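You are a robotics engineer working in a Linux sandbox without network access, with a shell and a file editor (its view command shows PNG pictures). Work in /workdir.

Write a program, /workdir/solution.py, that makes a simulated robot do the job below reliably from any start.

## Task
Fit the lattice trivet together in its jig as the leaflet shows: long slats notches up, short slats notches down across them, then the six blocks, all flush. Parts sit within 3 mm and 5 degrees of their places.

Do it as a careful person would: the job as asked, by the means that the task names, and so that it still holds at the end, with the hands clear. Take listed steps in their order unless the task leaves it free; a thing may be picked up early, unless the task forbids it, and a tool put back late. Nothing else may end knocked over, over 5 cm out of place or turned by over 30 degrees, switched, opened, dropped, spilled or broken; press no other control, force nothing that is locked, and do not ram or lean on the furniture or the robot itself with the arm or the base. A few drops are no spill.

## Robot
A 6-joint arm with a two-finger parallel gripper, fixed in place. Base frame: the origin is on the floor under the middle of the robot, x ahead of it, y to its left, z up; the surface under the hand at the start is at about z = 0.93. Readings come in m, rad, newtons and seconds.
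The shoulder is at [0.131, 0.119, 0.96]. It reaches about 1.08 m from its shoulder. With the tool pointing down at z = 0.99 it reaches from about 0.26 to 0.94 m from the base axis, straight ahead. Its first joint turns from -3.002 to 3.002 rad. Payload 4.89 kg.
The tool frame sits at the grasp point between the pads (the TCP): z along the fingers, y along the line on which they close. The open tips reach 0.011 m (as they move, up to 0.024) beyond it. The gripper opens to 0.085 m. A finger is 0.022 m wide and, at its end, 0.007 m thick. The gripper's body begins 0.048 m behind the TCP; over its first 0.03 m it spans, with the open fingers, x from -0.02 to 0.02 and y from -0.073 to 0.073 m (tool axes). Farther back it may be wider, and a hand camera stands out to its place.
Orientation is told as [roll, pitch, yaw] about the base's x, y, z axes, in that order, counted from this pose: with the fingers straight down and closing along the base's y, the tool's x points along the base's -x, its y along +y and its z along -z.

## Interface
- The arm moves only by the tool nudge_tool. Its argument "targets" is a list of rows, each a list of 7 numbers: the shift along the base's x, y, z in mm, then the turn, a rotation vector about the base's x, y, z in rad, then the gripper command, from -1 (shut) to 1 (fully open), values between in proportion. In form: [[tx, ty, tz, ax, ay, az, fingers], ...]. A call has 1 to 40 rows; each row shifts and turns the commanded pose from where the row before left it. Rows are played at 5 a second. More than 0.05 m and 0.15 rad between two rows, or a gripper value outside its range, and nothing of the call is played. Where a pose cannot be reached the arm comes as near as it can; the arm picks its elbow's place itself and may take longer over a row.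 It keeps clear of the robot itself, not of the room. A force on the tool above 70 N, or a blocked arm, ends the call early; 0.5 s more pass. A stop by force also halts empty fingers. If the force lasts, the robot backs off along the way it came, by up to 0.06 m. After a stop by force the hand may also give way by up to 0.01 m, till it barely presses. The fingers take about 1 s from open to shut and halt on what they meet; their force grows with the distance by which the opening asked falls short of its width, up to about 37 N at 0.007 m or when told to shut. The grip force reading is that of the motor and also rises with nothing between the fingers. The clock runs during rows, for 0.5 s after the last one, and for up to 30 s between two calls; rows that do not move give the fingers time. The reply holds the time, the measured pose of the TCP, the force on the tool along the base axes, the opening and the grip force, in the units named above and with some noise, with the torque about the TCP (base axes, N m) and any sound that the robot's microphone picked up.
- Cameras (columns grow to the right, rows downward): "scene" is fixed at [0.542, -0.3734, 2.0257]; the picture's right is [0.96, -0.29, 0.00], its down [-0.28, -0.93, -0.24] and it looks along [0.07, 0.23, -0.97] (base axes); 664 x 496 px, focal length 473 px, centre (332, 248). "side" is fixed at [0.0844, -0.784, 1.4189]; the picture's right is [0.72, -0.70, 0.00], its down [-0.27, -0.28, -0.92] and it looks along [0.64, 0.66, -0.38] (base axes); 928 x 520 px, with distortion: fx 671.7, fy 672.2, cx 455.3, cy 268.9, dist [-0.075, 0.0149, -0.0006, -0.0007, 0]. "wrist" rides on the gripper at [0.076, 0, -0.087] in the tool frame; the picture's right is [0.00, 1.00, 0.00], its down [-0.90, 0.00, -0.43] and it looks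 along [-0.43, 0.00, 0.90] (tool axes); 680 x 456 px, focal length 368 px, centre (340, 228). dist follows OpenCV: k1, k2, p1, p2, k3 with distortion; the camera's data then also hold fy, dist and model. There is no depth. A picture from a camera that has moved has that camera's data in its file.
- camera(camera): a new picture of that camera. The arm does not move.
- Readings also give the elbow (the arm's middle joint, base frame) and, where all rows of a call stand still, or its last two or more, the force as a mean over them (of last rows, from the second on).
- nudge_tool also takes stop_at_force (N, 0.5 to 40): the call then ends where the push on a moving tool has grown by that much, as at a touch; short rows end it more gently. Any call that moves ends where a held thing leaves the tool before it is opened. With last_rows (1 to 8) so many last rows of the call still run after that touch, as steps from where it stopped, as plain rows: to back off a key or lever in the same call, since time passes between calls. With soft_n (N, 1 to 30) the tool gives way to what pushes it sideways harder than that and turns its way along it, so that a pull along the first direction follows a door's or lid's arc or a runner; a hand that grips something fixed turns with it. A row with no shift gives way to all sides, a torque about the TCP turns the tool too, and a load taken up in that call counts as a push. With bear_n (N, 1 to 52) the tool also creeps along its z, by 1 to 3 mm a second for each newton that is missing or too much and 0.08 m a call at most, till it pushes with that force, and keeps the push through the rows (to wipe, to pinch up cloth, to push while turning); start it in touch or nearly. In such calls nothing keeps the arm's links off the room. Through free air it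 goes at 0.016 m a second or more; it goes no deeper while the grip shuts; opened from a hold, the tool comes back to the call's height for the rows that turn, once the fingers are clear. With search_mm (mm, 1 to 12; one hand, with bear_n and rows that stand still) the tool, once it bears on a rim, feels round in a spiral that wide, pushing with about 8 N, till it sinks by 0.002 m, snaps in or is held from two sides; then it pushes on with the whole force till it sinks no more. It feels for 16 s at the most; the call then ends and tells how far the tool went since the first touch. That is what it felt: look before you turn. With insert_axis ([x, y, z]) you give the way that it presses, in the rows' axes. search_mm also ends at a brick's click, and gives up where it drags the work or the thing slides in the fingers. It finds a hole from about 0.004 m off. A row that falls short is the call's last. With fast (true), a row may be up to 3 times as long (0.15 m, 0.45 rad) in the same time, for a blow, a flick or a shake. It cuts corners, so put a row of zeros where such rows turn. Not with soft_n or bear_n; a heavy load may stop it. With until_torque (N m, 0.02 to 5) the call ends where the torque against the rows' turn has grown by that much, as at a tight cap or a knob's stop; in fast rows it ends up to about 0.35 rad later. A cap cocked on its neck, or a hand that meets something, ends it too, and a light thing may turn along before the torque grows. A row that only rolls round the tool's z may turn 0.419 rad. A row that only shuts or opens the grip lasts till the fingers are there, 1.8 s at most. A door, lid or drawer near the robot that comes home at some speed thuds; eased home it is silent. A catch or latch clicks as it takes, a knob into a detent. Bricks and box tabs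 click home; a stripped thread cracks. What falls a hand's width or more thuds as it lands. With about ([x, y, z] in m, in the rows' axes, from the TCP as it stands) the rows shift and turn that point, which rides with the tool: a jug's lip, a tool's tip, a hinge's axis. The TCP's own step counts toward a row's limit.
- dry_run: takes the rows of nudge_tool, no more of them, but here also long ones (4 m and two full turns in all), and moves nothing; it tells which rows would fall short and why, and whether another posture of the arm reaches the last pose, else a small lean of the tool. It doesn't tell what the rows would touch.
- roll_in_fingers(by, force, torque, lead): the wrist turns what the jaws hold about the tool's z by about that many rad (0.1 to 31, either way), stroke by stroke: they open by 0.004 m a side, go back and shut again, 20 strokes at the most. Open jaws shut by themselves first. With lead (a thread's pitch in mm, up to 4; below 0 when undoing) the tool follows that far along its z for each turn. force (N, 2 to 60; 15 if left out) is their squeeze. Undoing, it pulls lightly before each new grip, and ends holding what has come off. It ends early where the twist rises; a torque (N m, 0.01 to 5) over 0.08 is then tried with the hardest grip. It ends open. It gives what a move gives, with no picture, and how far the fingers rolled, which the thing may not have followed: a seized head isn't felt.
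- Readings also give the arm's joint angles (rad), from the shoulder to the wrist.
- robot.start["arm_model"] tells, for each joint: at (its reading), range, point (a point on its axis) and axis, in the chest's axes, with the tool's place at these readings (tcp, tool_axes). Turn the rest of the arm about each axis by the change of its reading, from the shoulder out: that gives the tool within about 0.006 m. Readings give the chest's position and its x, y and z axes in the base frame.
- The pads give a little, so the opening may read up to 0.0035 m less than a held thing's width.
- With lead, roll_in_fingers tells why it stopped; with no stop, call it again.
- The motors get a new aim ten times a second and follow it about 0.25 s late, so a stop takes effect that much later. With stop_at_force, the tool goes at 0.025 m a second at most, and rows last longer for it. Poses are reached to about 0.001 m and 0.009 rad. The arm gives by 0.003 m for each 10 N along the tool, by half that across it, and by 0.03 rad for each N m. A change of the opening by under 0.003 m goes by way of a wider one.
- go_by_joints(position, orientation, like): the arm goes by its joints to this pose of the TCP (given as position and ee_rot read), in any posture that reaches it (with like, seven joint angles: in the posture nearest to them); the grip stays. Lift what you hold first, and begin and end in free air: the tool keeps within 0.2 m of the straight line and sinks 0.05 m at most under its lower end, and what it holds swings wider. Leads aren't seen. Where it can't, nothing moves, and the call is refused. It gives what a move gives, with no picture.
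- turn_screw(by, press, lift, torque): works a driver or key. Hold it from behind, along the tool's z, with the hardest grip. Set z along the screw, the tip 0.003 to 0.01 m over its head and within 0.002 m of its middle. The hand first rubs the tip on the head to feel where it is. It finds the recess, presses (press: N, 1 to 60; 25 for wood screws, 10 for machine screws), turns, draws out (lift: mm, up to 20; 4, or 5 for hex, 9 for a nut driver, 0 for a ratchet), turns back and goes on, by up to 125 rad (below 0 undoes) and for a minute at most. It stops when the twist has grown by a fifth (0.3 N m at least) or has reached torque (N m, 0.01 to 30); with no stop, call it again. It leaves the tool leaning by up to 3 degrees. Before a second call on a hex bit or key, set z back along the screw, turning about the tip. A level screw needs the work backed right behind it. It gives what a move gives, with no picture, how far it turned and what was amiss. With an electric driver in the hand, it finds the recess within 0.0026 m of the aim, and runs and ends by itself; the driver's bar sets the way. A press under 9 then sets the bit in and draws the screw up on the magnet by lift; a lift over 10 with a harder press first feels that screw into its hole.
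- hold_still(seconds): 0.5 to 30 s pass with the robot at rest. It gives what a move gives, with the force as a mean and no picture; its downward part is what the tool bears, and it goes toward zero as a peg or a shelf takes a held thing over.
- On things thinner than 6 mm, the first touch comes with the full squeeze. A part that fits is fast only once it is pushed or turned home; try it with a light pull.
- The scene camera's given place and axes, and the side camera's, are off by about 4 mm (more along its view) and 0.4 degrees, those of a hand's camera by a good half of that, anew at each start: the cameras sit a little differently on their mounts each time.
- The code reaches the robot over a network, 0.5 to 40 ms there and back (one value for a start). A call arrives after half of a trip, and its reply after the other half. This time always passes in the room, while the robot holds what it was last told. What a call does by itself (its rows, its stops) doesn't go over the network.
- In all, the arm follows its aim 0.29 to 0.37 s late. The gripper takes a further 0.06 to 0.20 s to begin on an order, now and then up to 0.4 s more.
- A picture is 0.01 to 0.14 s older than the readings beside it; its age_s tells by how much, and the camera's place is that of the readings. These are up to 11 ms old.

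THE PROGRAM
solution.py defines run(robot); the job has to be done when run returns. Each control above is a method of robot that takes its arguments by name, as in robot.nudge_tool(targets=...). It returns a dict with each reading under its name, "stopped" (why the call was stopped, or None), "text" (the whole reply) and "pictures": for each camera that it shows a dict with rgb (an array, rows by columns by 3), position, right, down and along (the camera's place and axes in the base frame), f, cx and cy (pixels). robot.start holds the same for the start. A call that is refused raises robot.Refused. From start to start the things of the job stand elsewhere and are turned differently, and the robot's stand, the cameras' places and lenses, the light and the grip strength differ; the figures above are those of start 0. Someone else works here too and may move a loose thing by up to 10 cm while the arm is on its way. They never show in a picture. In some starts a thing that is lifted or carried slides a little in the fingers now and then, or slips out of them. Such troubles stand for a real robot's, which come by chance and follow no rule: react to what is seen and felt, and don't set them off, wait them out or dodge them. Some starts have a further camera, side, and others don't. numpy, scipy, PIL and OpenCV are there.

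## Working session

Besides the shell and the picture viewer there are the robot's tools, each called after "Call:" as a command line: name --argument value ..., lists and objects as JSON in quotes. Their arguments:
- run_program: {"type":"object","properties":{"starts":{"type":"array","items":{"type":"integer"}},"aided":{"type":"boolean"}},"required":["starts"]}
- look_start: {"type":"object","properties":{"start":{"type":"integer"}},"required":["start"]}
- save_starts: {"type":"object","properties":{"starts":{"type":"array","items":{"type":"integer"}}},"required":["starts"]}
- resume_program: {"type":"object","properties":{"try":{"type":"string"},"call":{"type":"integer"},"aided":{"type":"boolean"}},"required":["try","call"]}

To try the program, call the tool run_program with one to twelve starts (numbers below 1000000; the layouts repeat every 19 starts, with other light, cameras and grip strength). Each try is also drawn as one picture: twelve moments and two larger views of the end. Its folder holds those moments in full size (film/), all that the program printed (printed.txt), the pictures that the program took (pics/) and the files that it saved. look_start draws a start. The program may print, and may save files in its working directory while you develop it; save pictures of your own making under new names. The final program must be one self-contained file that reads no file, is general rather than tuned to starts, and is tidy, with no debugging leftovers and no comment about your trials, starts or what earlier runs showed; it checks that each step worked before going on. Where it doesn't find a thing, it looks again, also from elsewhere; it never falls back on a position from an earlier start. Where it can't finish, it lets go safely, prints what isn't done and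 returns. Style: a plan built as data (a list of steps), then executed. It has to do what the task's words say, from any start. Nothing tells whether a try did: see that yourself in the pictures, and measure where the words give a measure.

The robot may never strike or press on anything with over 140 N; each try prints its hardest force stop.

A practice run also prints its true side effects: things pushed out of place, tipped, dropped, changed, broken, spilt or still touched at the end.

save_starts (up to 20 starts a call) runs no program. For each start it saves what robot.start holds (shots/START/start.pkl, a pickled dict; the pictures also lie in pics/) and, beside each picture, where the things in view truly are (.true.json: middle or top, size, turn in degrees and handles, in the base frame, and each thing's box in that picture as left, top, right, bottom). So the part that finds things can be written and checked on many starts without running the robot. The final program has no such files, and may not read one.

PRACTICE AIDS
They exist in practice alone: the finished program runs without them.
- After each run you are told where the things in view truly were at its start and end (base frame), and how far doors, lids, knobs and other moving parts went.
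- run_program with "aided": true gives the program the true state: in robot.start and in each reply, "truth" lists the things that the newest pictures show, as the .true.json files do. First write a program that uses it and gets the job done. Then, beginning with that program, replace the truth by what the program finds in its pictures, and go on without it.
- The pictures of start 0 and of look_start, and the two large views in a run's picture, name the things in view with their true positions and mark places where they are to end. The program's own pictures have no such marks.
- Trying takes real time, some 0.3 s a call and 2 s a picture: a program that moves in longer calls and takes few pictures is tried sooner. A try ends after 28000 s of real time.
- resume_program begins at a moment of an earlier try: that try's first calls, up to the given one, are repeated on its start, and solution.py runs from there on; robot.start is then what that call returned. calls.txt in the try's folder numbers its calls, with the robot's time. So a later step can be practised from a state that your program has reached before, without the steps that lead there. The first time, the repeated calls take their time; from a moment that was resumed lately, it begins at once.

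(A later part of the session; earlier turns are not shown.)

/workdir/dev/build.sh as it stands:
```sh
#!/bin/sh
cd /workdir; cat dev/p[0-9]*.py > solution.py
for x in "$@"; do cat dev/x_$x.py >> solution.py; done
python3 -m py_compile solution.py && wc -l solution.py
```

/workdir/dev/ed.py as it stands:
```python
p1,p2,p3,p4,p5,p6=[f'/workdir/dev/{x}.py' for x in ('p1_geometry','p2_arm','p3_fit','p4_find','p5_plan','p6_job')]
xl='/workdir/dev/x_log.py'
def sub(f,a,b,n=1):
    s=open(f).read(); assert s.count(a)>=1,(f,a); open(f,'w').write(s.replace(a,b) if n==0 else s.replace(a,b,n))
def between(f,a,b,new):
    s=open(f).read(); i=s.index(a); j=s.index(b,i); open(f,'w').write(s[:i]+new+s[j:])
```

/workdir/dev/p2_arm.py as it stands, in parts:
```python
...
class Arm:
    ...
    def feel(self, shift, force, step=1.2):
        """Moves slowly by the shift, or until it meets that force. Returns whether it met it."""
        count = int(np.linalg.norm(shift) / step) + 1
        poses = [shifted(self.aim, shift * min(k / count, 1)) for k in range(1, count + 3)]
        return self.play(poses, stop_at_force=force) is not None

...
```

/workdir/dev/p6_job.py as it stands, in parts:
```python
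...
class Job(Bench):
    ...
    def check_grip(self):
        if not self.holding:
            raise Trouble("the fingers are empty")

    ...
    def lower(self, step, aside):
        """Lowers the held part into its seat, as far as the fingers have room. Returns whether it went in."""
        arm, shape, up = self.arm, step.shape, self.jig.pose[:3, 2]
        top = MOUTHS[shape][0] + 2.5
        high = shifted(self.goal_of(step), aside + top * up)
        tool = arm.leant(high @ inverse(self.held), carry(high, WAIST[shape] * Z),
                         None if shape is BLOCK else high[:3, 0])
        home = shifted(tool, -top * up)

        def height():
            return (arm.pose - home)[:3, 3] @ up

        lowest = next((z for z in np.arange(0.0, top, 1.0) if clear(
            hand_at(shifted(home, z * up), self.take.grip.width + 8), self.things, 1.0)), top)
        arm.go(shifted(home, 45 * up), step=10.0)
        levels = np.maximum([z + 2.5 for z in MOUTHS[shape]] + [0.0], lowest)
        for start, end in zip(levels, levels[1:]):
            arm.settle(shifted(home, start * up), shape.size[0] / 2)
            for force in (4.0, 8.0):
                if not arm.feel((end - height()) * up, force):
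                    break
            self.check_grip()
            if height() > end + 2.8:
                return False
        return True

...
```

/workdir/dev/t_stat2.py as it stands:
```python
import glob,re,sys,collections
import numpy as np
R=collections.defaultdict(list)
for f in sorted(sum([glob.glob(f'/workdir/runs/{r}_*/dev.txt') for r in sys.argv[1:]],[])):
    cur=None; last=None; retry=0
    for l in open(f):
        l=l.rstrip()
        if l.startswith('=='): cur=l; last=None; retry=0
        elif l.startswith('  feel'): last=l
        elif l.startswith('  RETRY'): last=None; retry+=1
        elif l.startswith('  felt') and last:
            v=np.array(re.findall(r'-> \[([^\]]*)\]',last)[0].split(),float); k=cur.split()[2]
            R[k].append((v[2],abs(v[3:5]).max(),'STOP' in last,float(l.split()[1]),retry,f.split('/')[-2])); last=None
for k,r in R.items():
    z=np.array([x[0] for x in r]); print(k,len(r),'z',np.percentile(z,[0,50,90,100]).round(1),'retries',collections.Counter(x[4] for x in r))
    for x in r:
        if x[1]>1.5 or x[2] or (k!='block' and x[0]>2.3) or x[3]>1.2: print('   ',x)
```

Call:
run_program --starts '[41,43,19,27,31,36,23]'

```text
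start 41: the program ran to its end; ended at 1227 s after 657 calls; force stops 0; side effects: none; picture: runs/014_start41/film.png
truly, at the start (base frame, m): trivet jig middle [0.574, -0.071, 0.957], turned -8.0 degrees; long walnut slat middle [0.74, 0.095, 0.951], turned 0.0 degrees; long maple slat middle [0.74, 0.14, 0.951], turned 0.0 degrees; long maple slat middle [0.649, 0.249, 0.951], turned -177.0 degrees; long walnut slat middle [0.729, 0.192, 0.951], turned 13.0 degrees; short walnut slat middle [0.573, -0.284, 0.951], turned 12.0 degrees; short maple slat middle [0.545, -0.399, 0.949], turned 10.0 degrees; short maple slat middle [0.75, -0.32, 0.951], turned 0.0 degrees; short maple slat middle [0.827, -0.376, 0.951], turned -172.0 degrees; short walnut slat middle [0.799, -0.163, 0.951], turned -11.0 degrees; padauk inlay block middle [0.588, 0.135, 0.951], turned -117.0 degrees; padauk inlay block middle [0.517, 0.196, 0.94], turned 112.0 degrees; padauk inlay block middle [0.721, -0.232, 0.951], turned -61.0 degrees; padauk inlay block middle [0.74, -0.47, 0.94], turned -22.0 degrees; walnut inlay block middle [0.527, 0.132, 0.94], turned -85.0 degrees; walnut inlay block middle [0.742, -0.079, 0.951], turned 110.0 degrees
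truly, at the end (base frame, m): trivet jig middle [0.574, -0.071, 0.957], turned -8.0 degrees; long walnut slat middle [0.582, -0.011, 0.975], turned -8.0 degrees; long maple slat middle [0.576, -0.051, 0.975], turned -8.0 degrees; long maple slat middle [0.571, -0.091, 0.975], turned 172.0 degrees; long walnut slat middle [0.565, -0.13, 0.975], turned -8.0 degrees; short walnut slat middle [0.494, -0.06, 0.975], turned -98.0 degrees; short maple slat middle [0.574, -0.071, 0.975], turned -98.0 degrees; short maple slat middle [0.613, -0.077, 0.975], turned -98.0 degrees; short maple slat middle [0.534, -0.066, 0.975], turned 82.0 degrees; short walnut slat middle [0.653, -0.083, 0.975], turned -98.0 degrees; padauk inlay block middle [0.627, -0.119, 0.975], turned -98.0 degrees; padauk inlay block middle [0.638, -0.04, 0.975], turned 82.0 degrees; padauk inlay block middle [0.52, -0.023, 0.975], turned -8.0 degrees; padauk inlay block middle [0.508, -0.102, 0.975], turned -8.0 degrees; walnut inlay block middle [0.593, -0.074, 0.975], turned -98.0 degrees; walnut inlay block middle [0.554, -0.068, 0.975], turned 81.0 degrees
The trivet is complete.

start 43: the program ran to its end; ended at 1277 s after 654 calls; force stops 0; side effects: none; picture: runs/014_start43/film.png
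truly, at the start (base frame, m): trivet jig middle [0.702, 0.045, 0.957], turned 3.0 degrees; long walnut slat middle [0.79, 0.195, 0.951], turned 0.0 degrees; long maple slat middle [0.79, 0.24, 0.951], turned 0.0 degrees; long maple slat middle [0.709, 0.424, 0.948], turned -28.0 degrees; long walnut slat middle [0.79, 0.285, 0.951], turned 0.0 degrees; short walnut slat middle [0.8, -0.175, 0.951], turned 0.0 degrees; short maple slat middle [0.863, -0.268, 0.951], turned -178.0 degrees; short maple slat middle [0.8, -0.22, 0.951], turned 0.0 degrees; short maple slat middle [0.789, -0.375, 0.94], turned -178.0 degrees; short walnut slat middle [0.645, -0.226, 0.951], turned -66.0 degrees; padauk inlay block middle [0.872, 0.096, 0.951], turned 5.0 degrees; padauk inlay block middle [0.657, 0.206, 0.951], turned 16.0 degrees; padauk inlay block middle [0.574, -0.183, 0.94], turned -159.0 degrees; padauk inlay block middle [0.658, -0.089, 0.951], turned 110.0 degrees; walnut inlay block middle [0.592, 0.206, 0.94], turned -107.0 degrees; walnut inlay block middle [0.898, -0.03, 0.951], turned 135.0 degrees
truly, at the end (base frame, m): trivet jig middle [0.702, 0.045, 0.957], turned 3.0 degrees; long walnut slat middle [0.705, -0.015, 0.975], turned 3.0 degrees; long maple slat middle [0.703, 0.025, 0.975], turned 3.0 degrees; long maple slat middle [0.701, 0.065, 0.975], turned 3.0 degrees; long walnut slat middle [0.699, 0.105, 0.975], turned 3.0 degrees; short walnut slat middle [0.622, 0.04, 0.975], turned -87.0 degrees; short maple slat middle [0.742, 0.047, 0.975], turned 93.0 degrees; short maple slat middle [0.662, 0.042, 0.975], turned -87.0 degrees; short maple slat middle [0.702, 0.045, 0.975], turned 93.0 degrees; short walnut slat middle [0.782, 0.049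, 0.975], turned -87.0 degrees; padauk inlay block middle [0.644, 0.001, 0.975], turned 3.0 degrees; padauk inlay block middle [0.639, 0.081, 0.975], turned 3.0 degrees; padauk inlay block middle [0.764, 0.008, 0.975], turned -87.0 degrees; padauk inlay block middle [0.759, 0.088, 0.975], turned -177.0 degrees; walnut inlay block middle [0.722, 0.046, 0.975], turned -86.0 degrees; walnut inlay block middle [0.682, 0.043, 0.975], turned -177.0 degrees
The trivet is complete.

start 19: the program ran to its end; ended at 1589 s after 831 calls; force stops 0; side effects: none; picture: runs/014_start19/film.png
truly, at the start (base frame, m): trivet jig middle [0.87, -0.123, 0.957], turned -170.0 degrees; long walnut slat middle [0.84, 0.045, 0.951], turned 0.0 degrees; long maple slat middle [0.84, 0.09, 0.951], turned 0.0 degrees; long maple slat middle [0.646, 0.208, 0.94], turned -91.0 degrees; long walnut slat middle [0.925, 0.16, 0.951], turned -170.0 degrees; short walnut slat middle [0.621, -0.252, 0.94], turned 83.0 degrees; short maple slat middle [0.892, -0.328, 0.951], turned -169.0 degrees; short maple slat middle [0.749, -0.441, 0.951], turned -91.0 degrees; short maple slat middle [0.839, -0.549, 0.94], turned -140.0 degrees; short walnut slat middle [0.666, -0.463, 0.951], turned -95.0 degrees; padauk inlay block middle [0.65, -0.011, 0.947], turned -55.0 degrees; padauk inlay block middle [0.685, -0.133, 0.951], turned -33.0 degrees; padauk inlay block middle [0.633, -0.055, 0.943], turned -93.0 degrees; padauk inlay block middle [0.906, -0.399, 0.951], turned -171.0 degrees; walnut inlay block middle [0.7, 0.045, 0.951], turned -62.0 degrees; walnut inlay block middle [0.678, -0.253, 0.951], turned -34.0 degrees
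truly, at the end (base frame, m): trivet jig middle [0.87, -0.123, 0.957], turned -170.0 degrees; long walnut slat middle [0.88, -0.183, 0.975], turned 10.0 degrees; long maple slat middle [0.873, -0.143, 0.975], turned 10.0 degrees; long maple slat middle [0.866, -0.104, 0.975], turned 10.0 degrees; long walnut slat middle [0.859, -0.064, 0.975], turned -170.0 degrees; short walnut slat middle [0.949, -0.11, 0.975], turned 100.0 degrees; short maple slat middle [0.83, -0.13, 0.975], turned 100.0 degrees; short maple slat middle [0.909, -0.117, 0.975], turned -80.0 degrees; short maple slat middle [0.87, -0.123, 0.975], turned 100.0 degrees; short walnut slat middle [0.791, -0.137, 0.975], turned -80.0 degrees; padauk inlay block middle [0.804, -0.094, 0.975], turned 10.0 degrees; padauk inlay block middle [0.818, -0.173, 0.975], turned 10.0 degrees; padauk inlay block middle [0.922, -0.073, 0.975], turned -80.0 degrees; padauk inlay block middle [0.935, -0.152, 0.975], turned -170.0 degrees; walnut inlay block middle [0.889, -0.12, 0.975], turned -80.0 degrees; walnut inlay block middle [0.85, -0.127, 0.975], turned 10.0 degrees
maple long slat at (0, -20): the part is not flush in its seat
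The trivet is complete.

start 27: the program ran to its end; ended at 1246 s after 657 calls; force stops 0; side effects: none; picture: runs/014_start27/film.png
truly, at the start (base frame, m): trivet jig middle [0.73, -0.02, 0.957], turned -90.0 degrees; long walnut slat middle [0.519, 0.186, 0.947], turned -145.0 degrees; long maple slat middle [0.74, 0.19, 0.951], turned 0.0 degrees; long maple slat middle [0.717, 0.327, 0.951], turned -11.0 degrees; long walnut slat middle [0.74, 0.235, 0.951], turned 0.0 degrees; short walnut slat middle [0.75, -0.225, 0.951], turned 0.0 degrees; short maple slat middle [0.738, -0.178, 0.951], turned 173.0 degrees; short maple slat middle [0.504, -0.231, 0.946], turned -156.0 degrees; short maple slat middle [0.75, -0.36, 0.951], turned 0.0 degrees; short walnut slat middle [0.759, -0.442, 0.946], turned -134.0 degrees; padauk inlay block middle [0.551, 0.071, 0.947], turned 45.0 degrees; padauk inlay block middle [0.541, -0.008, 0.945], turned 150.0 degrees; padauk inlay block middle [0.584, -0.369, 0.951], turned -144.0 degrees; padauk inlay block middle [0.788, -0.327, 0.951], turned 177.0 degrees; walnut inlay block middle [0.502, 0.068, 0.94], turned 90.0 degrees; walnut inlay block middle [0.612, -0.276, 0.951], turned -169.0 degrees
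truly, at the end (base frame, m): trivet jig middle [0.73, -0.02, 0.957], turned -90.0 degrees; long walnut slat middle [0.67, -0.02, 0.975], turned 90.0 degrees; long maple slat middle [0.75, -0.02, 0.975], turned -90.0 degrees; long maple slat middle [0.71, -0.02, 0.975], turned -90.0 degrees; long walnut slat middle [0.79, -0.02, 0.975], turned -90.0 degrees; short walnut slat middle [0.73, -0.1, 0.975], turned 0.0 degrees; short maple slat middle [0.73, -0.06, 0.975], turned -180.0 degrees; short maple slat middle [0.73, -0.02, 0.975], turned 180.0 degrees; short maple slat middle [0.73, 0.02, 0.975], turned 0.0 degrees; short walnut slat middle [0.73, 0.06, 0.975], turned 180.0 degrees; padauk inlay block middle [0.689, 0.04, 0.975], turned 0.0 degrees; padauk inlay block middle [0.77, 0.039, 0.975], turned 180.0 degrees; padauk inlay block middle [0.77, -0.08, 0.975], turned -90.0 degrees; padauk inlay block middle [0.69, -0.08, 0.975], turned -180.0 degrees; walnut inlay block middle [0.73, -0.04, 0.975], turned 90.0 degrees; walnut inlay block middle [0.73, 0.001, 0.975], turned -90.0 degrees
The trivet is complete.

start 31: the program ran to its end; ended at 1398 s after 721 calls; force stops 0; side effects: none; picture: runs/014_start31/film.png
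truly, at the start (base frame, m): trivet jig middle [0.78, 0.03, 0.957], turned -90.0 degrees; long walnut slat middle [0.79, 0.195, 0.951], turned 0.0 degrees; long maple slat middle [0.638, 0.045, 0.951], turned 80.0 degrees; long maple slat middle [0.581, 0.374, 0.949], turned 12.0 degrees; long walnut slat middle [0.841, 0.301, 0.951], turned 50.0 degrees; short walnut slat middle [0.758, -0.167, 0.951], turned -178.0 degrees; short maple slat middle [0.557, -0.193, 0.946], turned 140.0 degrees; short maple slat middle [0.73, -0.381, 0.946], turned -148.0 degrees; short maple slat middle [0.8, -0.31, 0.951], turned 0.0 degrees; short walnut slat middle [0.8, -0.265, 0.951], turned 0.0 degrees; padauk inlay block middle [0.591, 0.221, 0.945], turned 154.0 degrees; padauk inlay block middle [0.566, 0.118, 0.94], turned 25.0 degrees; padauk inlay block middle [0.666, -0.278, 0.951], turned -96.0 degrees; padauk inlay block middle [0.779, -0.21, 0.951], turned -76.0 degrees; walnut inlay block middle [0.547, 0.275, 0.94], turned -63.0 degrees; walnut inlay block middle [0.724, -0.118, 0.951], turned -161.0 degrees
truly, at the end (base frame, m): trivet jig middle [0.78, 0.03, 0.957], turned -90.0 degrees; long walnut slat middle [0.84, 0.03, 0.975], turned -90.0 degrees; long maple slat middle [0.76, 0.03, 0.975], turned -90.0 degrees; long maple slat middle [0.8, 0.03, 0.975], turned -90.0 degrees; long walnut slat middle [0.72, 0.03, 0.975], turned -90.0 degrees; short walnut slat middle [0.78, -0.05, 0.975], turned 180.0 degrees; short maple slat middle [0.78, -0.01, 0.975], turned 180.0 degrees; short maple slat middle [0.78, 0.07, 0.975], turned -180.0 degrees; short maple slat middle [0.78, 0.03, 0.975], turned 0.0 degrees; short walnut slat middle [0.78, 0.11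, 0.975], turned 0.0 degrees; padauk inlay block middle [0.74, 0.09, 0.975], turned -180.0 degrees; padauk inlay block middle [0.821, -0.03, 0.975], turned 0.0 degrees; padauk inlay block middle [0.74, -0.03, 0.975], turned -90.0 degrees; padauk inlay block middle [0.82, 0.09, 0.975], turned -90.0 degrees; walnut inlay block middle [0.78, 0.01, 0.975], turned -89.0 degrees; walnut inlay block middle [0.78, 0.05, 0.975], turned -90.0 degrees
walnut long slat at (0, 60): the arm was stopped on its way: stopped in row 1: the held thing left the tool; the commanded pose is
The trivet is complete.

start 36: the program ran to its end; ended at 1315 s after 681 calls; force stops 0; side effects: none; picture: runs/014_start36/film.png
truly, at the start (base frame, m): trivet jig middle [0.73, 0.03, 0.957], turned -90.0 degrees; long walnut slat middle [0.6, 0.056, 0.951], turned 84.0 degrees; long maple slat middle [0.78, 0.229, 0.951], turned 3.0 degrees; long maple slat middle [0.677, 0.409, 0.94], turned 0.0 degrees; long walnut slat middle [0.74, 0.285, 0.951], turned 0.0 degrees; short walnut slat middle [0.75, -0.175, 0.951], turned 0.0 degrees; short maple slat middle [0.832, -0.271, 0.951], turned -178.0 degrees; short maple slat middle [0.57, -0.16, 0.951], turned 81.0 degrees; short maple slat middle [0.75, -0.31, 0.951], turned 0.0 degrees; short walnut slat middle [0.584, -0.344, 0.95], turned -32.0 degrees; padauk inlay block middle [0.72, 0.178, 0.951], turned 108.0 degrees; padauk inlay block middle [0.566, 0.188, 0.951], turned -45.0 degrees; padauk inlay block middle [0.514, -0.227, 0.94], turned 61.0 degrees; padauk inlay block middle [0.718, -0.258, 0.951], turned -40.0 degrees; walnut inlay block middle [0.53, -0.007, 0.94], turned -143.0 degrees; walnut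 inlay block middle [0.714, -0.393, 0.94], turned -25.0 degrees
truly, at the end (base frame, m): trivet jig middle [0.73, 0.03, 0.957], turned -90.0 degrees; long walnut slat middle [0.67, 0.03, 0.975], turned 90.0 degrees; long maple slat middle [0.75, 0.03, 0.975], turned -90.0 degrees; long maple slat middle [0.71, 0.03, 0.975], turned -90.0 degrees; long walnut slat middle [0.79, 0.03, 0.975], turned -90.0 degrees; short walnut slat middle [0.73, -0.05, 0.975], turned 0.0 degrees; short maple slat middle [0.73, -0.01, 0.975], turned -180.0 degrees; short maple slat middle [0.73, 0.03, 0.975], turned -180.0 degrees; short maple slat middle [0.73, 0.07, 0.975], turned 0.0 degrees; short walnut slat middle [0.73, 0.11, 0.975], turned 0.0 degrees; padauk inlay block middle [0.69, 0.09, 0.975], turned -180.0 degrees; padauk inlay block middle [0.77, 0.09, 0.975], turned -90.0 degrees; padauk inlay block middle [0.69, -0.03, 0.975], turned 90.0 degrees; padauk inlay block middle [0.77, -0.03, 0.975], turned 0.0 degrees; walnut inlay block middle [0.73, 0.05, 0.975], turned 180.0 degrees; walnut inlay block middle [0.73, 0.01, 0.975], turned 1.0 degrees
The trivet is complete.

start 23: the program ran to its end; ended at 1306 s after 682 calls; force stops 0; side effects: none; picture: runs/014_start23/film.png
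truly, at the start (base frame, m): trivet jig middle [0.73, -0.07, 0.957], turned -90.0 degrees; long walnut slat middle [0.74, 0.095, 0.951], turned 0.0 degrees; long maple slat middle [0.74, 0.14, 0.951], turned 0.0 degrees; long maple slat middle [0.744, 0.297, 0.951], turned -124.0 degrees; long walnut slat middle [0.74, 0.185, 0.951], turned 0.0 degrees; short walnut slat middle [0.75, -0.275, 0.951], turned 0.0 degrees; short maple slat middle [0.516, -0.282, 0.94], turned 80.0 degrees; short maple slat middle [0.69, -0.475, 0.94], turned 177.0 degrees; short maple slat middle [0.795, -0.415, 0.951], turned -178.0 degrees; short walnut slat middle [0.75, -0.365, 0.951], turned 0.0 degrees; padauk inlay block middle [0.506, 0.045, 0.94], turned 112.0 degrees; padauk inlay block middle [0.549, 0.186, 0.947], turned 125.0 degrees; padauk inlay block middle [0.636, -0.429, 0.951], turned 147.0 degrees; padauk inlay block middle [0.6, -0.306, 0.951], turned 155.0 degrees; walnut inlay block middle [0.517, -0.108, 0.94], turned 57.0 degrees; walnut inlay block middle [0.532, -0.158, 0.94], turned -34.0 degrees
truly, at the end (base frame, m): trivet jig middle [0.73, -0.07, 0.957], turned -90.0 degrees; long walnut slat middle [0.79, -0.07, 0.975], turned -90.0 degrees; long maple slat middle [0.75, -0.07, 0.975], turned -90.0 degrees; long maple slat middle [0.71, -0.07, 0.975], turned 90.0 degrees; long walnut slat middle [0.67, -0.069, 0.975], turned -90.0 degrees; short walnut slat middle [0.73, -0.15, 0.975], turned 0.0 degrees; short maple slat middle [0.729, -0.069, 0.975], turned 180.0 degrees; short maple slat middle [0.73, -0.03, 0.975], turned 180.0 degrees; short maple slat middle [0.73, -0.11, 0.975], turned 180.0 degrees; short walnut slat middle [0.73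, 0.01, 0.975], turned 0.0 degrees; padauk inlay block middle [0.77, -0.01, 0.975], turned 90.0 degrees; padauk inlay block middle [0.69, -0.01, 0.975], turned 89.0 degrees; padauk inlay block middle [0.769, -0.13, 0.975], turned 180.0 degrees; padauk inlay block middle [0.689, -0.13, 0.975], turned -180.0 degrees; walnut inlay block middle [0.729, -0.05, 0.975], turned 90.0 degrees; walnut inlay block middle [0.73, -0.09, 0.975], turned 0.0 degrees
walnut short slat at (-80, 0): the fingers met something on their way to the part
The trivet is complete.
```

```bash
cd /workdir && ls runs | tail -8; grep -n -B9 -A12 "^!! maple long" runs/014_start19/dev.txt | cut -c1-200; echo; grep -n -B5 -A6 "^!! walnut short" runs/014_start23/dev.txt | cut -c1-200; python3 dev/t_stat2.py 014; tail -qn1 runs/014_*/dev.txt
```

```text
013_start8
014_start19
014_start23
014_start27
014_start31
014_start36
014_start41
014_start43
15-  felt 0.5
16-== maple long slat at (0, -20) t 220 pic 28
17- seen 200m [839.7  89.4 950.5] up [0. 0. 1.] moved [-0.2 -0.4  0.1]
18- take [820  89 972] yaw -0 lean [0 0] w 12.0 30.0 grip [-20.   0.  21.]
19-  held 30 0.68 [ 0.2 -0.   0.8  0.1] 12.3
20-  feel 4.0 STOP [-0.3   0.34 10.81  0.17] -> [ 0.77  0.47  2.8   0.23 -0.71  0.17] [-1.6, -0.6, 1.7] [-0.01, 0.0, -0.03]
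21-  feel 8.0 ok [0.77 0.47 2.8  0.17] -> [ 0.9   0.61  2.7   0.12 -0.71  0.17]
22-  felt 7.1
23-  felt 6.6
24:!! maple long slat at (0, -20): the part is not flush in its seat
25-survey 51 jig 236j [ 870.  -123.2  964.4] up [-0. -0.  1.] 10.08 loose 13 seated 2 mount [-0.72 -0.68 -0.34  0.13  0.05 -0.02] on jig ['200m [ 873.6 -143.2  973.8] up [-0. -0.  1.]']
26-== maple long slat at (0, -20) t 383 pic 51
27-  felt 0.9
28-== maple long slat at (0, 20) t 432 pic 53
29- seen 200m [646.5 208.7 939.6] up [-0. -0.  1.] moved [ 0.6  0.8 -0. ]
30- take [648 269 961] yaw -91 lean [0 0] w 12.0 30.0 grip [60.  0. 21.]
31-  held 55 0.71 [-0.81  0.01  0.81 -0.91] 12.1
32-  feel 4.0 ok [-0.51  0.71 10.39 -0.19] -> [-0.63  0.51  0.6   0.12  0.39 -0.02]
33-  felt 0.3
34-== walnut short slat at (-80, 0) t 521 pic 58
35- seen 160w [ 666.  -463.1  950.1] up [ 0. -0.  1.] moved [0.3 0.7 0.1]
36- take [ 666 -463  975] yaw -95 lean [0 0] w 12.0 30.0 grip [ 0.  0. 24.]

31-  felt 0.0
32-== walnut short slat at (-80, 0) t 422 pic 39
33- seen 160w [ 750.3 -275.1  950.5] up [0. 0. 1.] moved [ 0.4  0.  -0.3]
34- take [ 750 -275  975] yaw 0 lean [0 0] w 12.0 30.0 grip [ 0.  0. 24.]
35-  touch 5.0 [ 750 -275  979] yaw -0 lean [0 0] [-0.6, 0.2, 1.1] stopped in row 11: the force on the tool changed by as much 
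36:!! walnut short slat at (-80, 0): the fingers met something on their way to the part
37-survey 59 jig 236j [729.9 -69.9 965. ] up [0. 0. 1.] 90.05 loose 11 seated 4 mount [-1.12 -2.02 -1.74  0.18 -0.05 -0.2 ] on jig []
38-== walnut short slat at (-80, 0) t 494 pic 59
39- seen 160w [ 801.2 -305.2  951.5] up [-0. -0.  1.] moved [-0.   0.   0.7]
40- take [ 801 -305  976] yaw -1 lean [0 0] w 12.0 30.0 grip [ 0.  0. 24.]
41-  held 61 0.84 [-0.09  0.03  1.11 -0.09] 12.0
42-  feel 4.0 ok [-0.12  0.4  21.56  0.04] -> [ 0.18  0.1  12.76 -0.18 -0.21  0.04]
long 28 z [-0.3  0.6  1.4  2.7] retries Counter({0: 24, 1: 4})
    (np.float64(1.54), np.float64(0.41), False, 1.3, 0, '014_start19')
    (np.float64(2.7), np.float64(0.71), False, 7.1, 0, '014_start19')
short 35 z [-0.6  0.1  0.8 12.4] retries Counter({0: 33, 1: 2})
    (np.float64(0.95), np.float64(6.59), False, 1.1, 0, '014_start19')
    (np.float64(12.43), np.float64(0.16), False, 0.1, 0, '014_start19')
block 42 z [ 6.6 10.  11.4 12.4] retries Counter({0: 41, 2: 1})
    (np.float64(10.68), np.float64(4.38), False, 1.3, 0, '014_start19')
real 1596 pics 130
real 1351 pics 118
real 1358 pics 99
real 1494 pics 123
real 1374 pics 99
real 1314 pics 97
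real 1368 pics 100
```

```bash
cd /workdir && cat > /tmp/e.py <<'E'
import sys; sys.path.insert(0,'/workdir/dev')
from ed import *
sub(p6,'''            for force in (4.0, 8.0):
                if not arm.feel((end - height()) * up, force):
                    break
            self.check_grip()
            if height() > end + 2.8:
                return False
''','''            for force in (4.0, 8.0, 8.0):
                if height() > end + 1.8:
                    arm.feel((end - height()) * up, force)
            self.check_grip()
            if height() > end + 2.0:
                return False
''')
E
python3 /tmp/e.py; grep -n -B8 -A3 "12.43" runs/014_start19/dev.txt | cut -c1-160; dev/build.sh log drop
```

```text
45-  feel 4.0 ok [ 0.42 -0.91 22.23 -0.31] -> [ 1.81  0.06 10.83 -6.13 -0.13 -0.31]
46-  feel 4.0 ok [ 0.29 -0.55 12.75 -0.29] -> [ 0.01 -0.74  0.95 -6.59  0.04 -0.24]
47-  felt 1.1
48-== maple short slat at (-40, 0) t 714 pic 68
49- seen 160m [ 892.  -328.7  949.8] up [-0. -0.  1.] moved [ 0.5  0.  -0.6]
50- take [ 891 -328  974] yaw 11 lean [-1 -2] w 12.0 30.0 grip [ 0.  0. 24.]
51-  held 70 0.91 [ 0.2  -0.3  -0.18 -0.3 ] 11.7
52-  feel 4.0 ok [-0.03  0.15 22.63  0.12] -> [ 0.16  0.63 12.63  0.28 -0.01  0.12]
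53:  feel 4.0 ok [ 0.26  0.07 12.43 -0.17] -> [ 0.26  0.07 12.43  0.16 -0.01 -0.17]
54-  felt 0.1
55-== maple short slat at (40, 0) t 801 pic 73
56- seen 160m [ 748.8 -441.   950.2] up [-0. -0.  1.] moved [ 0.2  0.7 -0.3]
1407 solution.py
```

Call:
run_program --starts '[3,4,8,12,17,0]'

```text
start 3: the program ran to its end; ended at 2990 s after 1599 calls; force stops 0; side effects: none; picture: runs/015_start3/film.png
truly, at the start (base frame, m): trivet jig middle [0.574, -0.071, 0.957], turned -8.0 degrees; long walnut slat middle [0.74, 0.095, 0.951], turned 0.0 degrees; long maple slat middle [0.74, 0.14, 0.951], turned 0.0 degrees; long maple slat middle [0.649, 0.249, 0.951], turned -177.0 degrees; long walnut slat middle [0.729, 0.192, 0.951], turned 13.0 degrees; short walnut slat middle [0.573, -0.284, 0.951], turned 12.0 degrees; short maple slat middle [0.545, -0.399, 0.949], turned 10.0 degrees; short maple slat middle [0.75, -0.32, 0.951], turned 0.0 degrees; short maple slat middle [0.827, -0.376, 0.951], turned -172.0 degrees; short walnut slat middle [0.799, -0.163, 0.951], turned -11.0 degrees; padauk inlay block middle [0.588, 0.135, 0.951], turned -117.0 degrees; padauk inlay block middle [0.517, 0.196, 0.94], turned 112.0 degrees; padauk inlay block middle [0.721, -0.232, 0.951], turned -61.0 degrees; padauk inlay block middle [0.74, -0.47, 0.94], turned -22.0 degrees; walnut inlay block middle [0.527, 0.132, 0.94], turned -85.0 degrees; walnut inlay block middle [0.742, -0.079, 0.951], turned 110.0 degrees
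truly, at the end (base frame, m): trivet jig middle [0.574, -0.071, 0.957], turned -8.0 degrees; long walnut slat middle [0.565, -0.13, 0.975], turned 172.0 degrees; long maple slat middle [0.571, -0.091, 0.975], turned -8.0 degrees; long maple slat middle [0.576, -0.051, 0.975], turned 172.0 degrees; long walnut slat middle [0.582, -0.012, 0.975], turned -8.0 degrees; short walnut slat middle [0.494, -0.06, 0.975], turned -98.0 degrees; short maple slat middle [0.573, -0.071, 0.975], turned 82.0 degrees; short maple slat middle [0.613, -0.077, 0.975], turned -98.0 degrees; short maple slat middle [0.533, -0.065, 0.975], turned 82.0 degrees; short walnut slat middle [0.653, -0.082, 0.975], turned -98.0 degrees; padauk inlay block middle [0.52, -0.023, 0.975], turned -98.0 degrees; padauk inlay block middle [0.639, -0.039, 0.975], turned 172.0 degrees; padauk inlay block middle [0.508, -0.102, 0.975], turned -8.0 degrees; padauk inlay block middle [0.628, -0.119, 0.975], turned -8.0 degrees; walnut inlay block middle [0.593, -0.074, 0.975], turned -98.0 degrees; walnut inlay block middle [0.553, -0.068, 0.975], turned 82.0 degrees
walnut long slat at (0, -60): dropped on purpose
walnut long slat at (0, -60): the fingers met something on their way to the part
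walnut long slat at (0, 60): dropped on purpose
walnut long slat at (0, 60): the part is no longer where it was seen
maple long slat at (0, -20): dropped on purpose
walnut short slat at (-80, 0): dropped on purpose
walnut short slat at (80, 0): dropped on purpose
maple short slat at (0, 0): dropped on purpose
maple short slat at (0, 0): the part is no longer where it was seen
padauk block at (-60, -40): dropped on purpose
padauk block at (-60, 40): dropped on purpose
padauk block at (60, 40): dropped on purpose
walnut block at (-20, 0): dropped on purpose
walnut block at (20, 0): dropped on purpose
The trivet is complete.

start 4: the program ran to its end; ended at 2766 s after 1454 calls; force stops 0; side effects: none; picture: runs/015_start4/film.png
truly, at the start (base frame, m): trivet jig middle [0.73, -0.07, 0.957], turned -90.0 degrees; long walnut slat middle [0.74, 0.095, 0.951], turned 0.0 degrees; long maple slat middle [0.74, 0.14, 0.951], turned 0.0 degrees; long maple slat middle [0.744, 0.297, 0.951], turned -124.0 degrees; long walnut slat middle [0.74, 0.185, 0.951], turned 0.0 degrees; short walnut slat middle [0.75, -0.275, 0.951], turned 0.0 degrees; short maple slat middle [0.516, -0.282, 0.94], turned 80.0 degrees; short maple slat middle [0.69, -0.475, 0.94], turned 177.0 degrees; short maple slat middle [0.795, -0.415, 0.951], turned -178.0 degrees; short walnut slat middle [0.75, -0.365, 0.951], turned 0.0 degrees; padauk inlay block middle [0.506, 0.045, 0.94], turned 112.0 degrees; padauk inlay block middle [0.549, 0.186, 0.947], turned 125.0 degrees; padauk inlay block middle [0.636, -0.429, 0.951], turned 147.0 degrees; padauk inlay block middle [0.6, -0.306, 0.951], turned 155.0 degrees; walnut inlay block middle [0.517, -0.108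, 0.94], turned 57.0 degrees; walnut inlay block middle [0.532, -0.158, 0.94], turned -34.0 degrees
truly, at the end (base frame, m): trivet jig middle [0.73, -0.07, 0.957], turned -90.0 degrees; long walnut slat middle [0.67, -0.071, 0.975], turned -90.0 degrees; long maple slat middle [0.71, -0.071, 0.975], turned -90.0 degrees; long maple slat middle [0.75, -0.071, 0.975], turned 90.0 degrees; long walnut slat middle [0.79, -0.071, 0.975], turned -90.0 degrees; short walnut slat middle [0.73, -0.15, 0.975], turned 0.0 degrees; short maple slat middle [0.73, -0.071, 0.975], turned 0.0 degrees; short maple slat middle [0.73, -0.03, 0.975], turned 180.0 degrees; short maple slat middle [0.73, -0.111, 0.975], turned 180.0 degrees; short walnut slat middle [0.73, 0.01, 0.975], turned 0.0 degrees; padauk inlay block middle [0.69, -0.131, 0.975], turned 90.0 degrees; padauk inlay block middle [0.69, -0.01, 0.975], turned 90.0 degrees; padauk inlay block middle [0.77, -0.01, 0.975], turned 0.0 degrees; padauk inlay block middle [0.77, -0.13, 0.975], turned 180.0 degrees; walnut inlay block middle [0.73, -0.051, 0.975], turned 90.0 degrees; walnut inlay block middle [0.73, -0.091, 0.975], turned 0.0 degrees
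walnut long slat at (0, -60): dropped on purpose
walnut long slat at (0, 60): dropped on purpose
walnut long slat at (0, 60): the part is no longer where it was seen
maple long slat at (0, -20): dropped on purpose
walnut short slat at (-80, 0): dropped on purpose
walnut short slat at (80, 0): dropped on purpose
maple short slat at (0, 0): dropped on purpose
padauk block at (-60, -40): dropped on purpose
padauk block at (-60, 40): dropped on purpose
padauk block at (60, 40): dropped on purpose
walnut block at (-20, 0): dropped on purpose
walnut block at (20, 0): dropped on purpose
The trivet is complete.

start 8: the program ran to its end; ended at 3214 s after 1632 calls; force stops 0; side effects: none; picture: runs/015_start8/film.png
truly, at the start (base frame, m): trivet jig middle [0.73, -0.02, 0.957], turned -90.0 degrees; long walnut slat middle [0.519, 0.186, 0.947], turned -145.0 degrees; long maple slat middle [0.74, 0.19, 0.951], turned 0.0 degrees; long maple slat middle [0.717, 0.327, 0.951], turned -11.0 degrees; long walnut slat middle [0.74, 0.235, 0.951], turned 0.0 degrees; short walnut slat middle [0.75, -0.225, 0.951], turned 0.0 degrees; short maple slat middle [0.738, -0.178, 0.951], turned 173.0 degrees; short maple slat middle [0.504, -0.231, 0.946], turned -156.0 degrees; short maple slat middle [0.75, -0.36, 0.951], turned 0.0 degrees; short walnut slat middle [0.759, -0.442, 0.946], turned -134.0 degrees; padauk inlay block middle [0.551, 0.071, 0.947], turned 45.0 degrees; padauk inlay block middle [0.541, -0.008, 0.945], turned 150.0 degrees; padauk inlay block middle [0.584, -0.369, 0.951], turned -144.0 degrees; padauk inlay block middle [0.788, -0.327, 0.951], turned 177.0 degrees; walnut inlay block middle [0.502, 0.068, 0.94],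 turned 90.0 degrees; walnut inlay block middle [0.612, -0.276, 0.951], turned -169.0 degrees
truly, at the end (base frame, m): trivet jig middle [0.73, -0.02, 0.957], turned -90.0 degrees; long walnut slat middle [0.79, -0.02, 0.975], turned 90.0 degrees; long maple slat middle [0.71, -0.02, 0.975], turned 90.0 degrees; long maple slat middle [0.75, -0.02, 0.975], turned -90.0 degrees; long walnut slat middle [0.67, -0.02, 0.975], turned 90.0 degrees; short walnut slat middle [0.73, -0.1, 0.975], turned 0.0 degrees; short maple slat middle [0.73, -0.06, 0.975], turned -180.0 degrees; short maple slat middle [0.73, -0.02, 0.975], turned -180.0 degrees; short maple slat middle [0.73, 0.02, 0.975], turned 0.0 degrees; short walnut slat middle [0.73, 0.06, 0.975], turned -180.0 degrees; padauk inlay block middle [0.77, 0.04, 0.975], turned 0.0 degrees; padauk inlay block middle [0.69, -0.08, 0.975], turned -90.0 degrees; padauk inlay block middle [0.69, 0.04, 0.975], turned 180.0 degrees; padauk inlay block middle [0.769, -0.08, 0.975], turned 180.0 degrees; walnut inlay block middle [0.73, -0.04, 0.975], turned 90.0 degrees; walnut inlay block middle [0.73, -0.001, 0.975], turned -90.0 degrees
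walnut long slat at (0, -60): dropped on purpose
walnut long slat at (0, 60): the part is no longer where it was seen
walnut long slat at (0, 60): the arm was stopped on its way: stopped in row 11: the held thing left the tool; the commanded pose i
maple long slat at (0, -20): dropped on purpose
maple long slat at (0, -20): the arm was stopped on its way: stopped in row 8: the held thing left the tool; the commanded pose is
walnut short slat at (-80, 0): dropped on purpose
walnut short slat at (80, 0): dropped on purpose
walnut short slat at (80, 0): the fingers met something on their way to the part
maple short slat at (0, 0): dropped on purpose
padauk block at (-60, -40): dropped on purpose
padauk block at (-60, 40): dropped on purpose
padauk block at (60, 40): dropped on purpose
walnut block at (-20, 0): dropped on purpose
walnut block at (20, 0): the arm was stopped on its way: stopped in row 11: the held thing left the tool; the commanded pose is no
The trivet is complete.

start 12: the program ran to its end; ended at 3733 s after 1850 calls; force stops 0; side effects: none; picture: runs/015_start12/film.png
truly, at the start (base frame, m): trivet jig middle [0.78, 0.03, 0.957], turned -90.0 degrees; long walnut slat middle [0.79, 0.195, 0.951], turned 0.0 degrees; long maple slat middle [0.638, 0.045, 0.951], turned 80.0 degrees; long maple slat middle [0.581, 0.374, 0.949], turned 12.0 degrees; long walnut slat middle [0.841, 0.301, 0.951], turned 50.0 degrees; short walnut slat middle [0.758, -0.167, 0.951], turned -178.0 degrees; short maple slat middle [0.557, -0.193, 0.946], turned 140.0 degrees; short maple slat middle [0.729, -0.382, 0.946], turned -148.0 degrees; short maple slat middle [0.8, -0.31, 0.951], turned 0.0 degrees; short walnut slat middle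 [0.8, -0.265, 0.951], turned 0.0 degrees; padauk inlay block middle [0.592, 0.221, 0.945], turned 154.0 degrees; padauk inlay block middle [0.566, 0.118, 0.94], turned 25.0 degrees; padauk inlay block middle [0.666, -0.278, 0.951], turned -96.0 degrees; padauk inlay block middle [0.779, -0.21, 0.951], turned -76.0 degrees; walnut inlay block middle [0.547, 0.275, 0.94], turned -63.0 degrees; walnut inlay block middle [0.724, -0.118, 0.951], turned -161.0 degrees
truly, at the end (base frame, m): trivet jig middle [0.78, 0.03, 0.957], turned -90.0 degrees; long walnut slat middle [0.72, 0.03, 0.975], turned 90.0 degrees; long maple slat middle [0.76, 0.03, 0.975], turned -90.0 degrees; long maple slat middle [0.8, 0.03, 0.975], turned -90.0 degrees; long walnut slat middle [0.84, 0.03, 0.975], turned -90.0 degrees; short walnut slat middle [0.78, -0.05, 0.975], turned -180.0 degrees; short maple slat middle [0.78, -0.01, 0.975], turned -180.0 degrees; short maple slat middle [0.78, 0.07, 0.975], turned -180.0 degrees; short maple slat middle [0.78, 0.03, 0.975], turned 0.0 degrees; short walnut slat middle [0.78, 0.11, 0.975], turned 0.0 degrees; padauk inlay block middle [0.74, 0.09, 0.975], turned 0.0 degrees; padauk inlay block middle [0.74, -0.029, 0.975], turned 90.0 degrees; padauk inlay block middle [0.819, -0.03, 0.975], turned -90.0 degrees; padauk inlay block middle [0.82, 0.09, 0.975], turned -91.0 degrees; walnut inlay block middle [0.827, 0.092, 0.998], turned -139.0 degrees; walnut inlay block middle [0.78, 0.011, 0.975], turned -90.0 degrees
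walnut long slat at (0, -60): dropped on purpose
walnut long slat at (0, 60): dropped on purpose
maple long slat at (0, -20): dropped on purpose
walnut short slat at (-80, 0): dropped on purpose
walnut short slat at (80, 0): dropped on purpose
maple short slat at (0, 0): dropped on purpose
padauk block at (-60, -40): dropped on purpose
padauk block at (-60, 40): dropped on purpose
padauk block at (60, 40): dropped on purpose
walnut block at (-20, 0): dropped on purpose
walnut block at (20, 0): the part was not found
walnut block at (20, 0): the part was not found
walnut block at (20, 0): the part was not found
walnut block at (20, 0): dropped on purpose
padauk block at (60, -40): the part was not found
padauk block at (60, -40): the part was not found
padauk block at (60, -40): the part was not found
padauk block at (60, -40): the part was not found
padauk block at (60, -40): the part was not found
padauk block at (60, -40): the part was not found
padauk block at (60, -40): the part was not found
padauk block at (60, -40): the part was not found
Not done: padauk block at (60, -40); walnut block at (20, 0)

start 17: the program ran to its end; ended at 2794 s after 1465 calls; force stops 0; side effects: none; picture: runs/015_start17/film.png
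truly, at the start (base frame, m): trivet jig middle [0.73, 0.03, 0.957], turned -90.0 degrees; long walnut slat middle [0.6, 0.056, 0.951], turned 84.0 degrees; long maple slat middle [0.78, 0.229, 0.951], turned 3.0 degrees; long maple slat middle [0.677, 0.409, 0.94], turned 0.0 degrees; long walnut slat middle [0.74, 0.285, 0.951], turned 0.0 degrees; short walnut slat middle [0.75, -0.175, 0.951], turned 0.0 degrees; short maple slat middle [0.832, -0.271, 0.951], turned -178.0 degrees; short maple slat middle [0.57, -0.16, 0.951], turned 81.0 degrees; short maple slat middle [0.75, -0.31, 0.951], turned 0.0 degrees; short walnut slat middle [0.584, -0.344, 0.95], turned -32.0 degrees; padauk inlay block middle [0.72, 0.178, 0.951], turned 108.0 degrees; padauk inlay block middle [0.566, 0.188, 0.951], turned -45.0 degrees; padauk inlay block middle [0.514, -0.227, 0.94], turned 61.0 degrees; padauk inlay block middle [0.718, -0.258, 0.951], turned -40.0 degrees; walnut inlay block middle [0.53, -0.007, 0.94], turned -143.0 degrees; walnut inlay block middle [0.714, -0.393, 0.94], turned -25.0 degrees
truly, at the end (base frame, m): trivet jig middle [0.73, 0.03, 0.957], turned -90.0 degrees; long walnut slat middle [0.79, 0.03, 0.975], turned 90.0 degrees; long maple slat middle [0.71, 0.03, 0.975], turned -90.0 degrees; long maple slat middle [0.75, 0.03, 0.975], turned -90.0 degrees; long walnut slat middle [0.67, 0.03, 0.975], turned 90.0 degrees; short walnut slat middle [0.73, -0.05, 0.975], turned 0.0 degrees; short maple slat middle [0.73, -0.01, 0.975], turned -180.0 degrees; short maple slat middle [0.73, 0.03, 0.975], turned -180.0 degrees; short maple slat middle [0.73, 0.07, 0.975], turned 0.0 degrees; short walnut slat middle [0.73, 0.11, 0.975],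 turned 0.0 degrees; padauk inlay block middle [0.769, 0.09, 0.975], turned -180.0 degrees; padauk inlay block middle [0.689, -0.03, 0.975], turned 0.0 degrees; padauk inlay block middle [0.77, -0.03, 0.975], turned 90.0 degrees; padauk inlay block middle [0.689, 0.09, 0.975], turned 0.0 degrees; walnut inlay block middle [0.729, 0.05, 0.975], turned -180.0 degrees; walnut inlay block middle [0.729, 0.01, 0.975], turned 0.0 degrees
walnut long slat at (0, -60): dropped on purpose
walnut long slat at (0, 60): dropped on purpose
maple long slat at (0, -20): dropped on purpose
walnut short slat at (-80, 0): dropped on purpose
walnut short slat at (80, 0): dropped on purpose
maple short slat at (0, 0): the part did not come up with the fingers
maple short slat at (0, 0): dropped on purpose
padauk block at (-60, -40): dropped on purpose
padauk block at (-60, 40): dropped on purpose
padauk block at (60, 40): dropped on purpose
walnut block at (-20, 0): the arm was stopped on its way: stopped in row 11: the held thing left the tool; the commanded pose is n
walnut block at (20, 0): dropped on purpose
The trivet is complete.

start 0: the program ran to its end; ended at 3528 s after 1856 calls; force stops 0; side effects: none; picture: runs/015_start0/film.png
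truly, at the start (base frame, m): trivet jig middle [0.87, -0.123, 0.957], turned -170.0 degrees; long walnut slat middle [0.84, 0.045, 0.951], turned 0.0 degrees; long maple slat middle [0.84, 0.09, 0.951], turned 0.0 degrees; long maple slat middle [0.646, 0.209, 0.94], turned -91.0 degrees; long walnut slat middle [0.925, 0.16, 0.951], turned -170.0 degrees; short walnut slat middle [0.621, -0.252, 0.94], turned 83.0 degrees; short maple slat middle [0.892, -0.328, 0.951], turned -169.0 degrees; short maple slat middle [0.749, -0.441, 0.951], turned -91.0 degrees; short maple slat middle [0.839, -0.549, 0.94], turned -140.0 degrees; short walnut slat middle [0.666, -0.463, 0.951], turned -95.0 degrees; padauk inlay block middle [0.65, -0.011, 0.947], turned -55.0 degrees; padauk inlay block middle [0.685, -0.133, 0.951], turned -33.0 degrees; padauk inlay block middle [0.633, -0.055, 0.943], turned -93.0 degrees; padauk inlay block middle [0.906, -0.399, 0.951], turned -171.0 degrees; walnut inlay block middle [0.7, 0.045, 0.951], turned -62.0 degrees; walnut inlay block middle [0.678, -0.253, 0.951], turned -34.0 degrees
truly, at the end (base frame, m): trivet jig middle [0.87, -0.123, 0.957], turned -170.0 degrees; long walnut slat middle [0.88, -0.182, 0.975], turned 10.0 degrees; long maple slat middle [0.873, -0.143, 0.975], turned 10.0 degrees; long maple slat middle [0.866, -0.103, 0.975], turned 10.0 degrees; long walnut slat middle [0.859, -0.064, 0.975], turned -170.0 degrees; short walnut slat middle [0.791, -0.137, 0.975], turned 100.0 degrees; short maple slat middle [0.83, -0.13, 0.975], turned 100.0 degrees; short maple slat middle [0.909, -0.116, 0.975], turned -80.0 degrees; short maple slat middle [0.869, -0.123, 0.975], turned 100.0 degrees; short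 walnut slat middle [0.948, -0.109, 0.975], turned 100.0 degrees; padauk inlay block middle [0.803, -0.094, 0.975], turned -80.0 degrees; padauk inlay block middle [0.818, -0.173, 0.975], turned 10.0 degrees; padauk inlay block middle [0.922, -0.073, 0.975], turned -80.0 degrees; padauk inlay block middle [0.935, -0.152, 0.975], turned -170.0 degrees; walnut inlay block middle [0.89, -0.118, 0.991], turned -108.0 degrees; walnut inlay block middle [0.85, -0.127, 0.975], turned 10.0 degrees
walnut long slat at (0, -60): dropped on purpose
walnut long slat at (0, 60): dropped on purpose
maple long slat at (0, -20): the fingers closed to 0 mm instead of 12 mm
maple long slat at (0, -20): dropped on purpose
walnut short slat at (-80, 0): dropped on purpose
walnut short slat at (80, 0): dropped on purpose
walnut short slat at (80, 0): the arm was stopped on its way: stopped in row 4: the force on the tool changed by as much as was as
maple short slat at (0, 0): dropped on purpose
padauk block at (-60, -40): dropped on purpose
padauk block at (-60, 40): dropped on purpose
padauk block at (60, 40): dropped on purpose
walnut block at (-20, 0): dropped on purpose
walnut block at (20, 0): dropped on purpose
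walnut block at (20, 0): the part was not found
walnut block at (20, 0): the part was not found
walnut block at (20, 0): the part was not found
walnut block at (20, 0): the part is no longer where it was seen
walnut block at (20, 0): the part is no longer where it was seen
walnut block at (20, 0): the part was not found
walnut block at (20, 0): the part was not found
Not done: walnut block at (20, 0)
```

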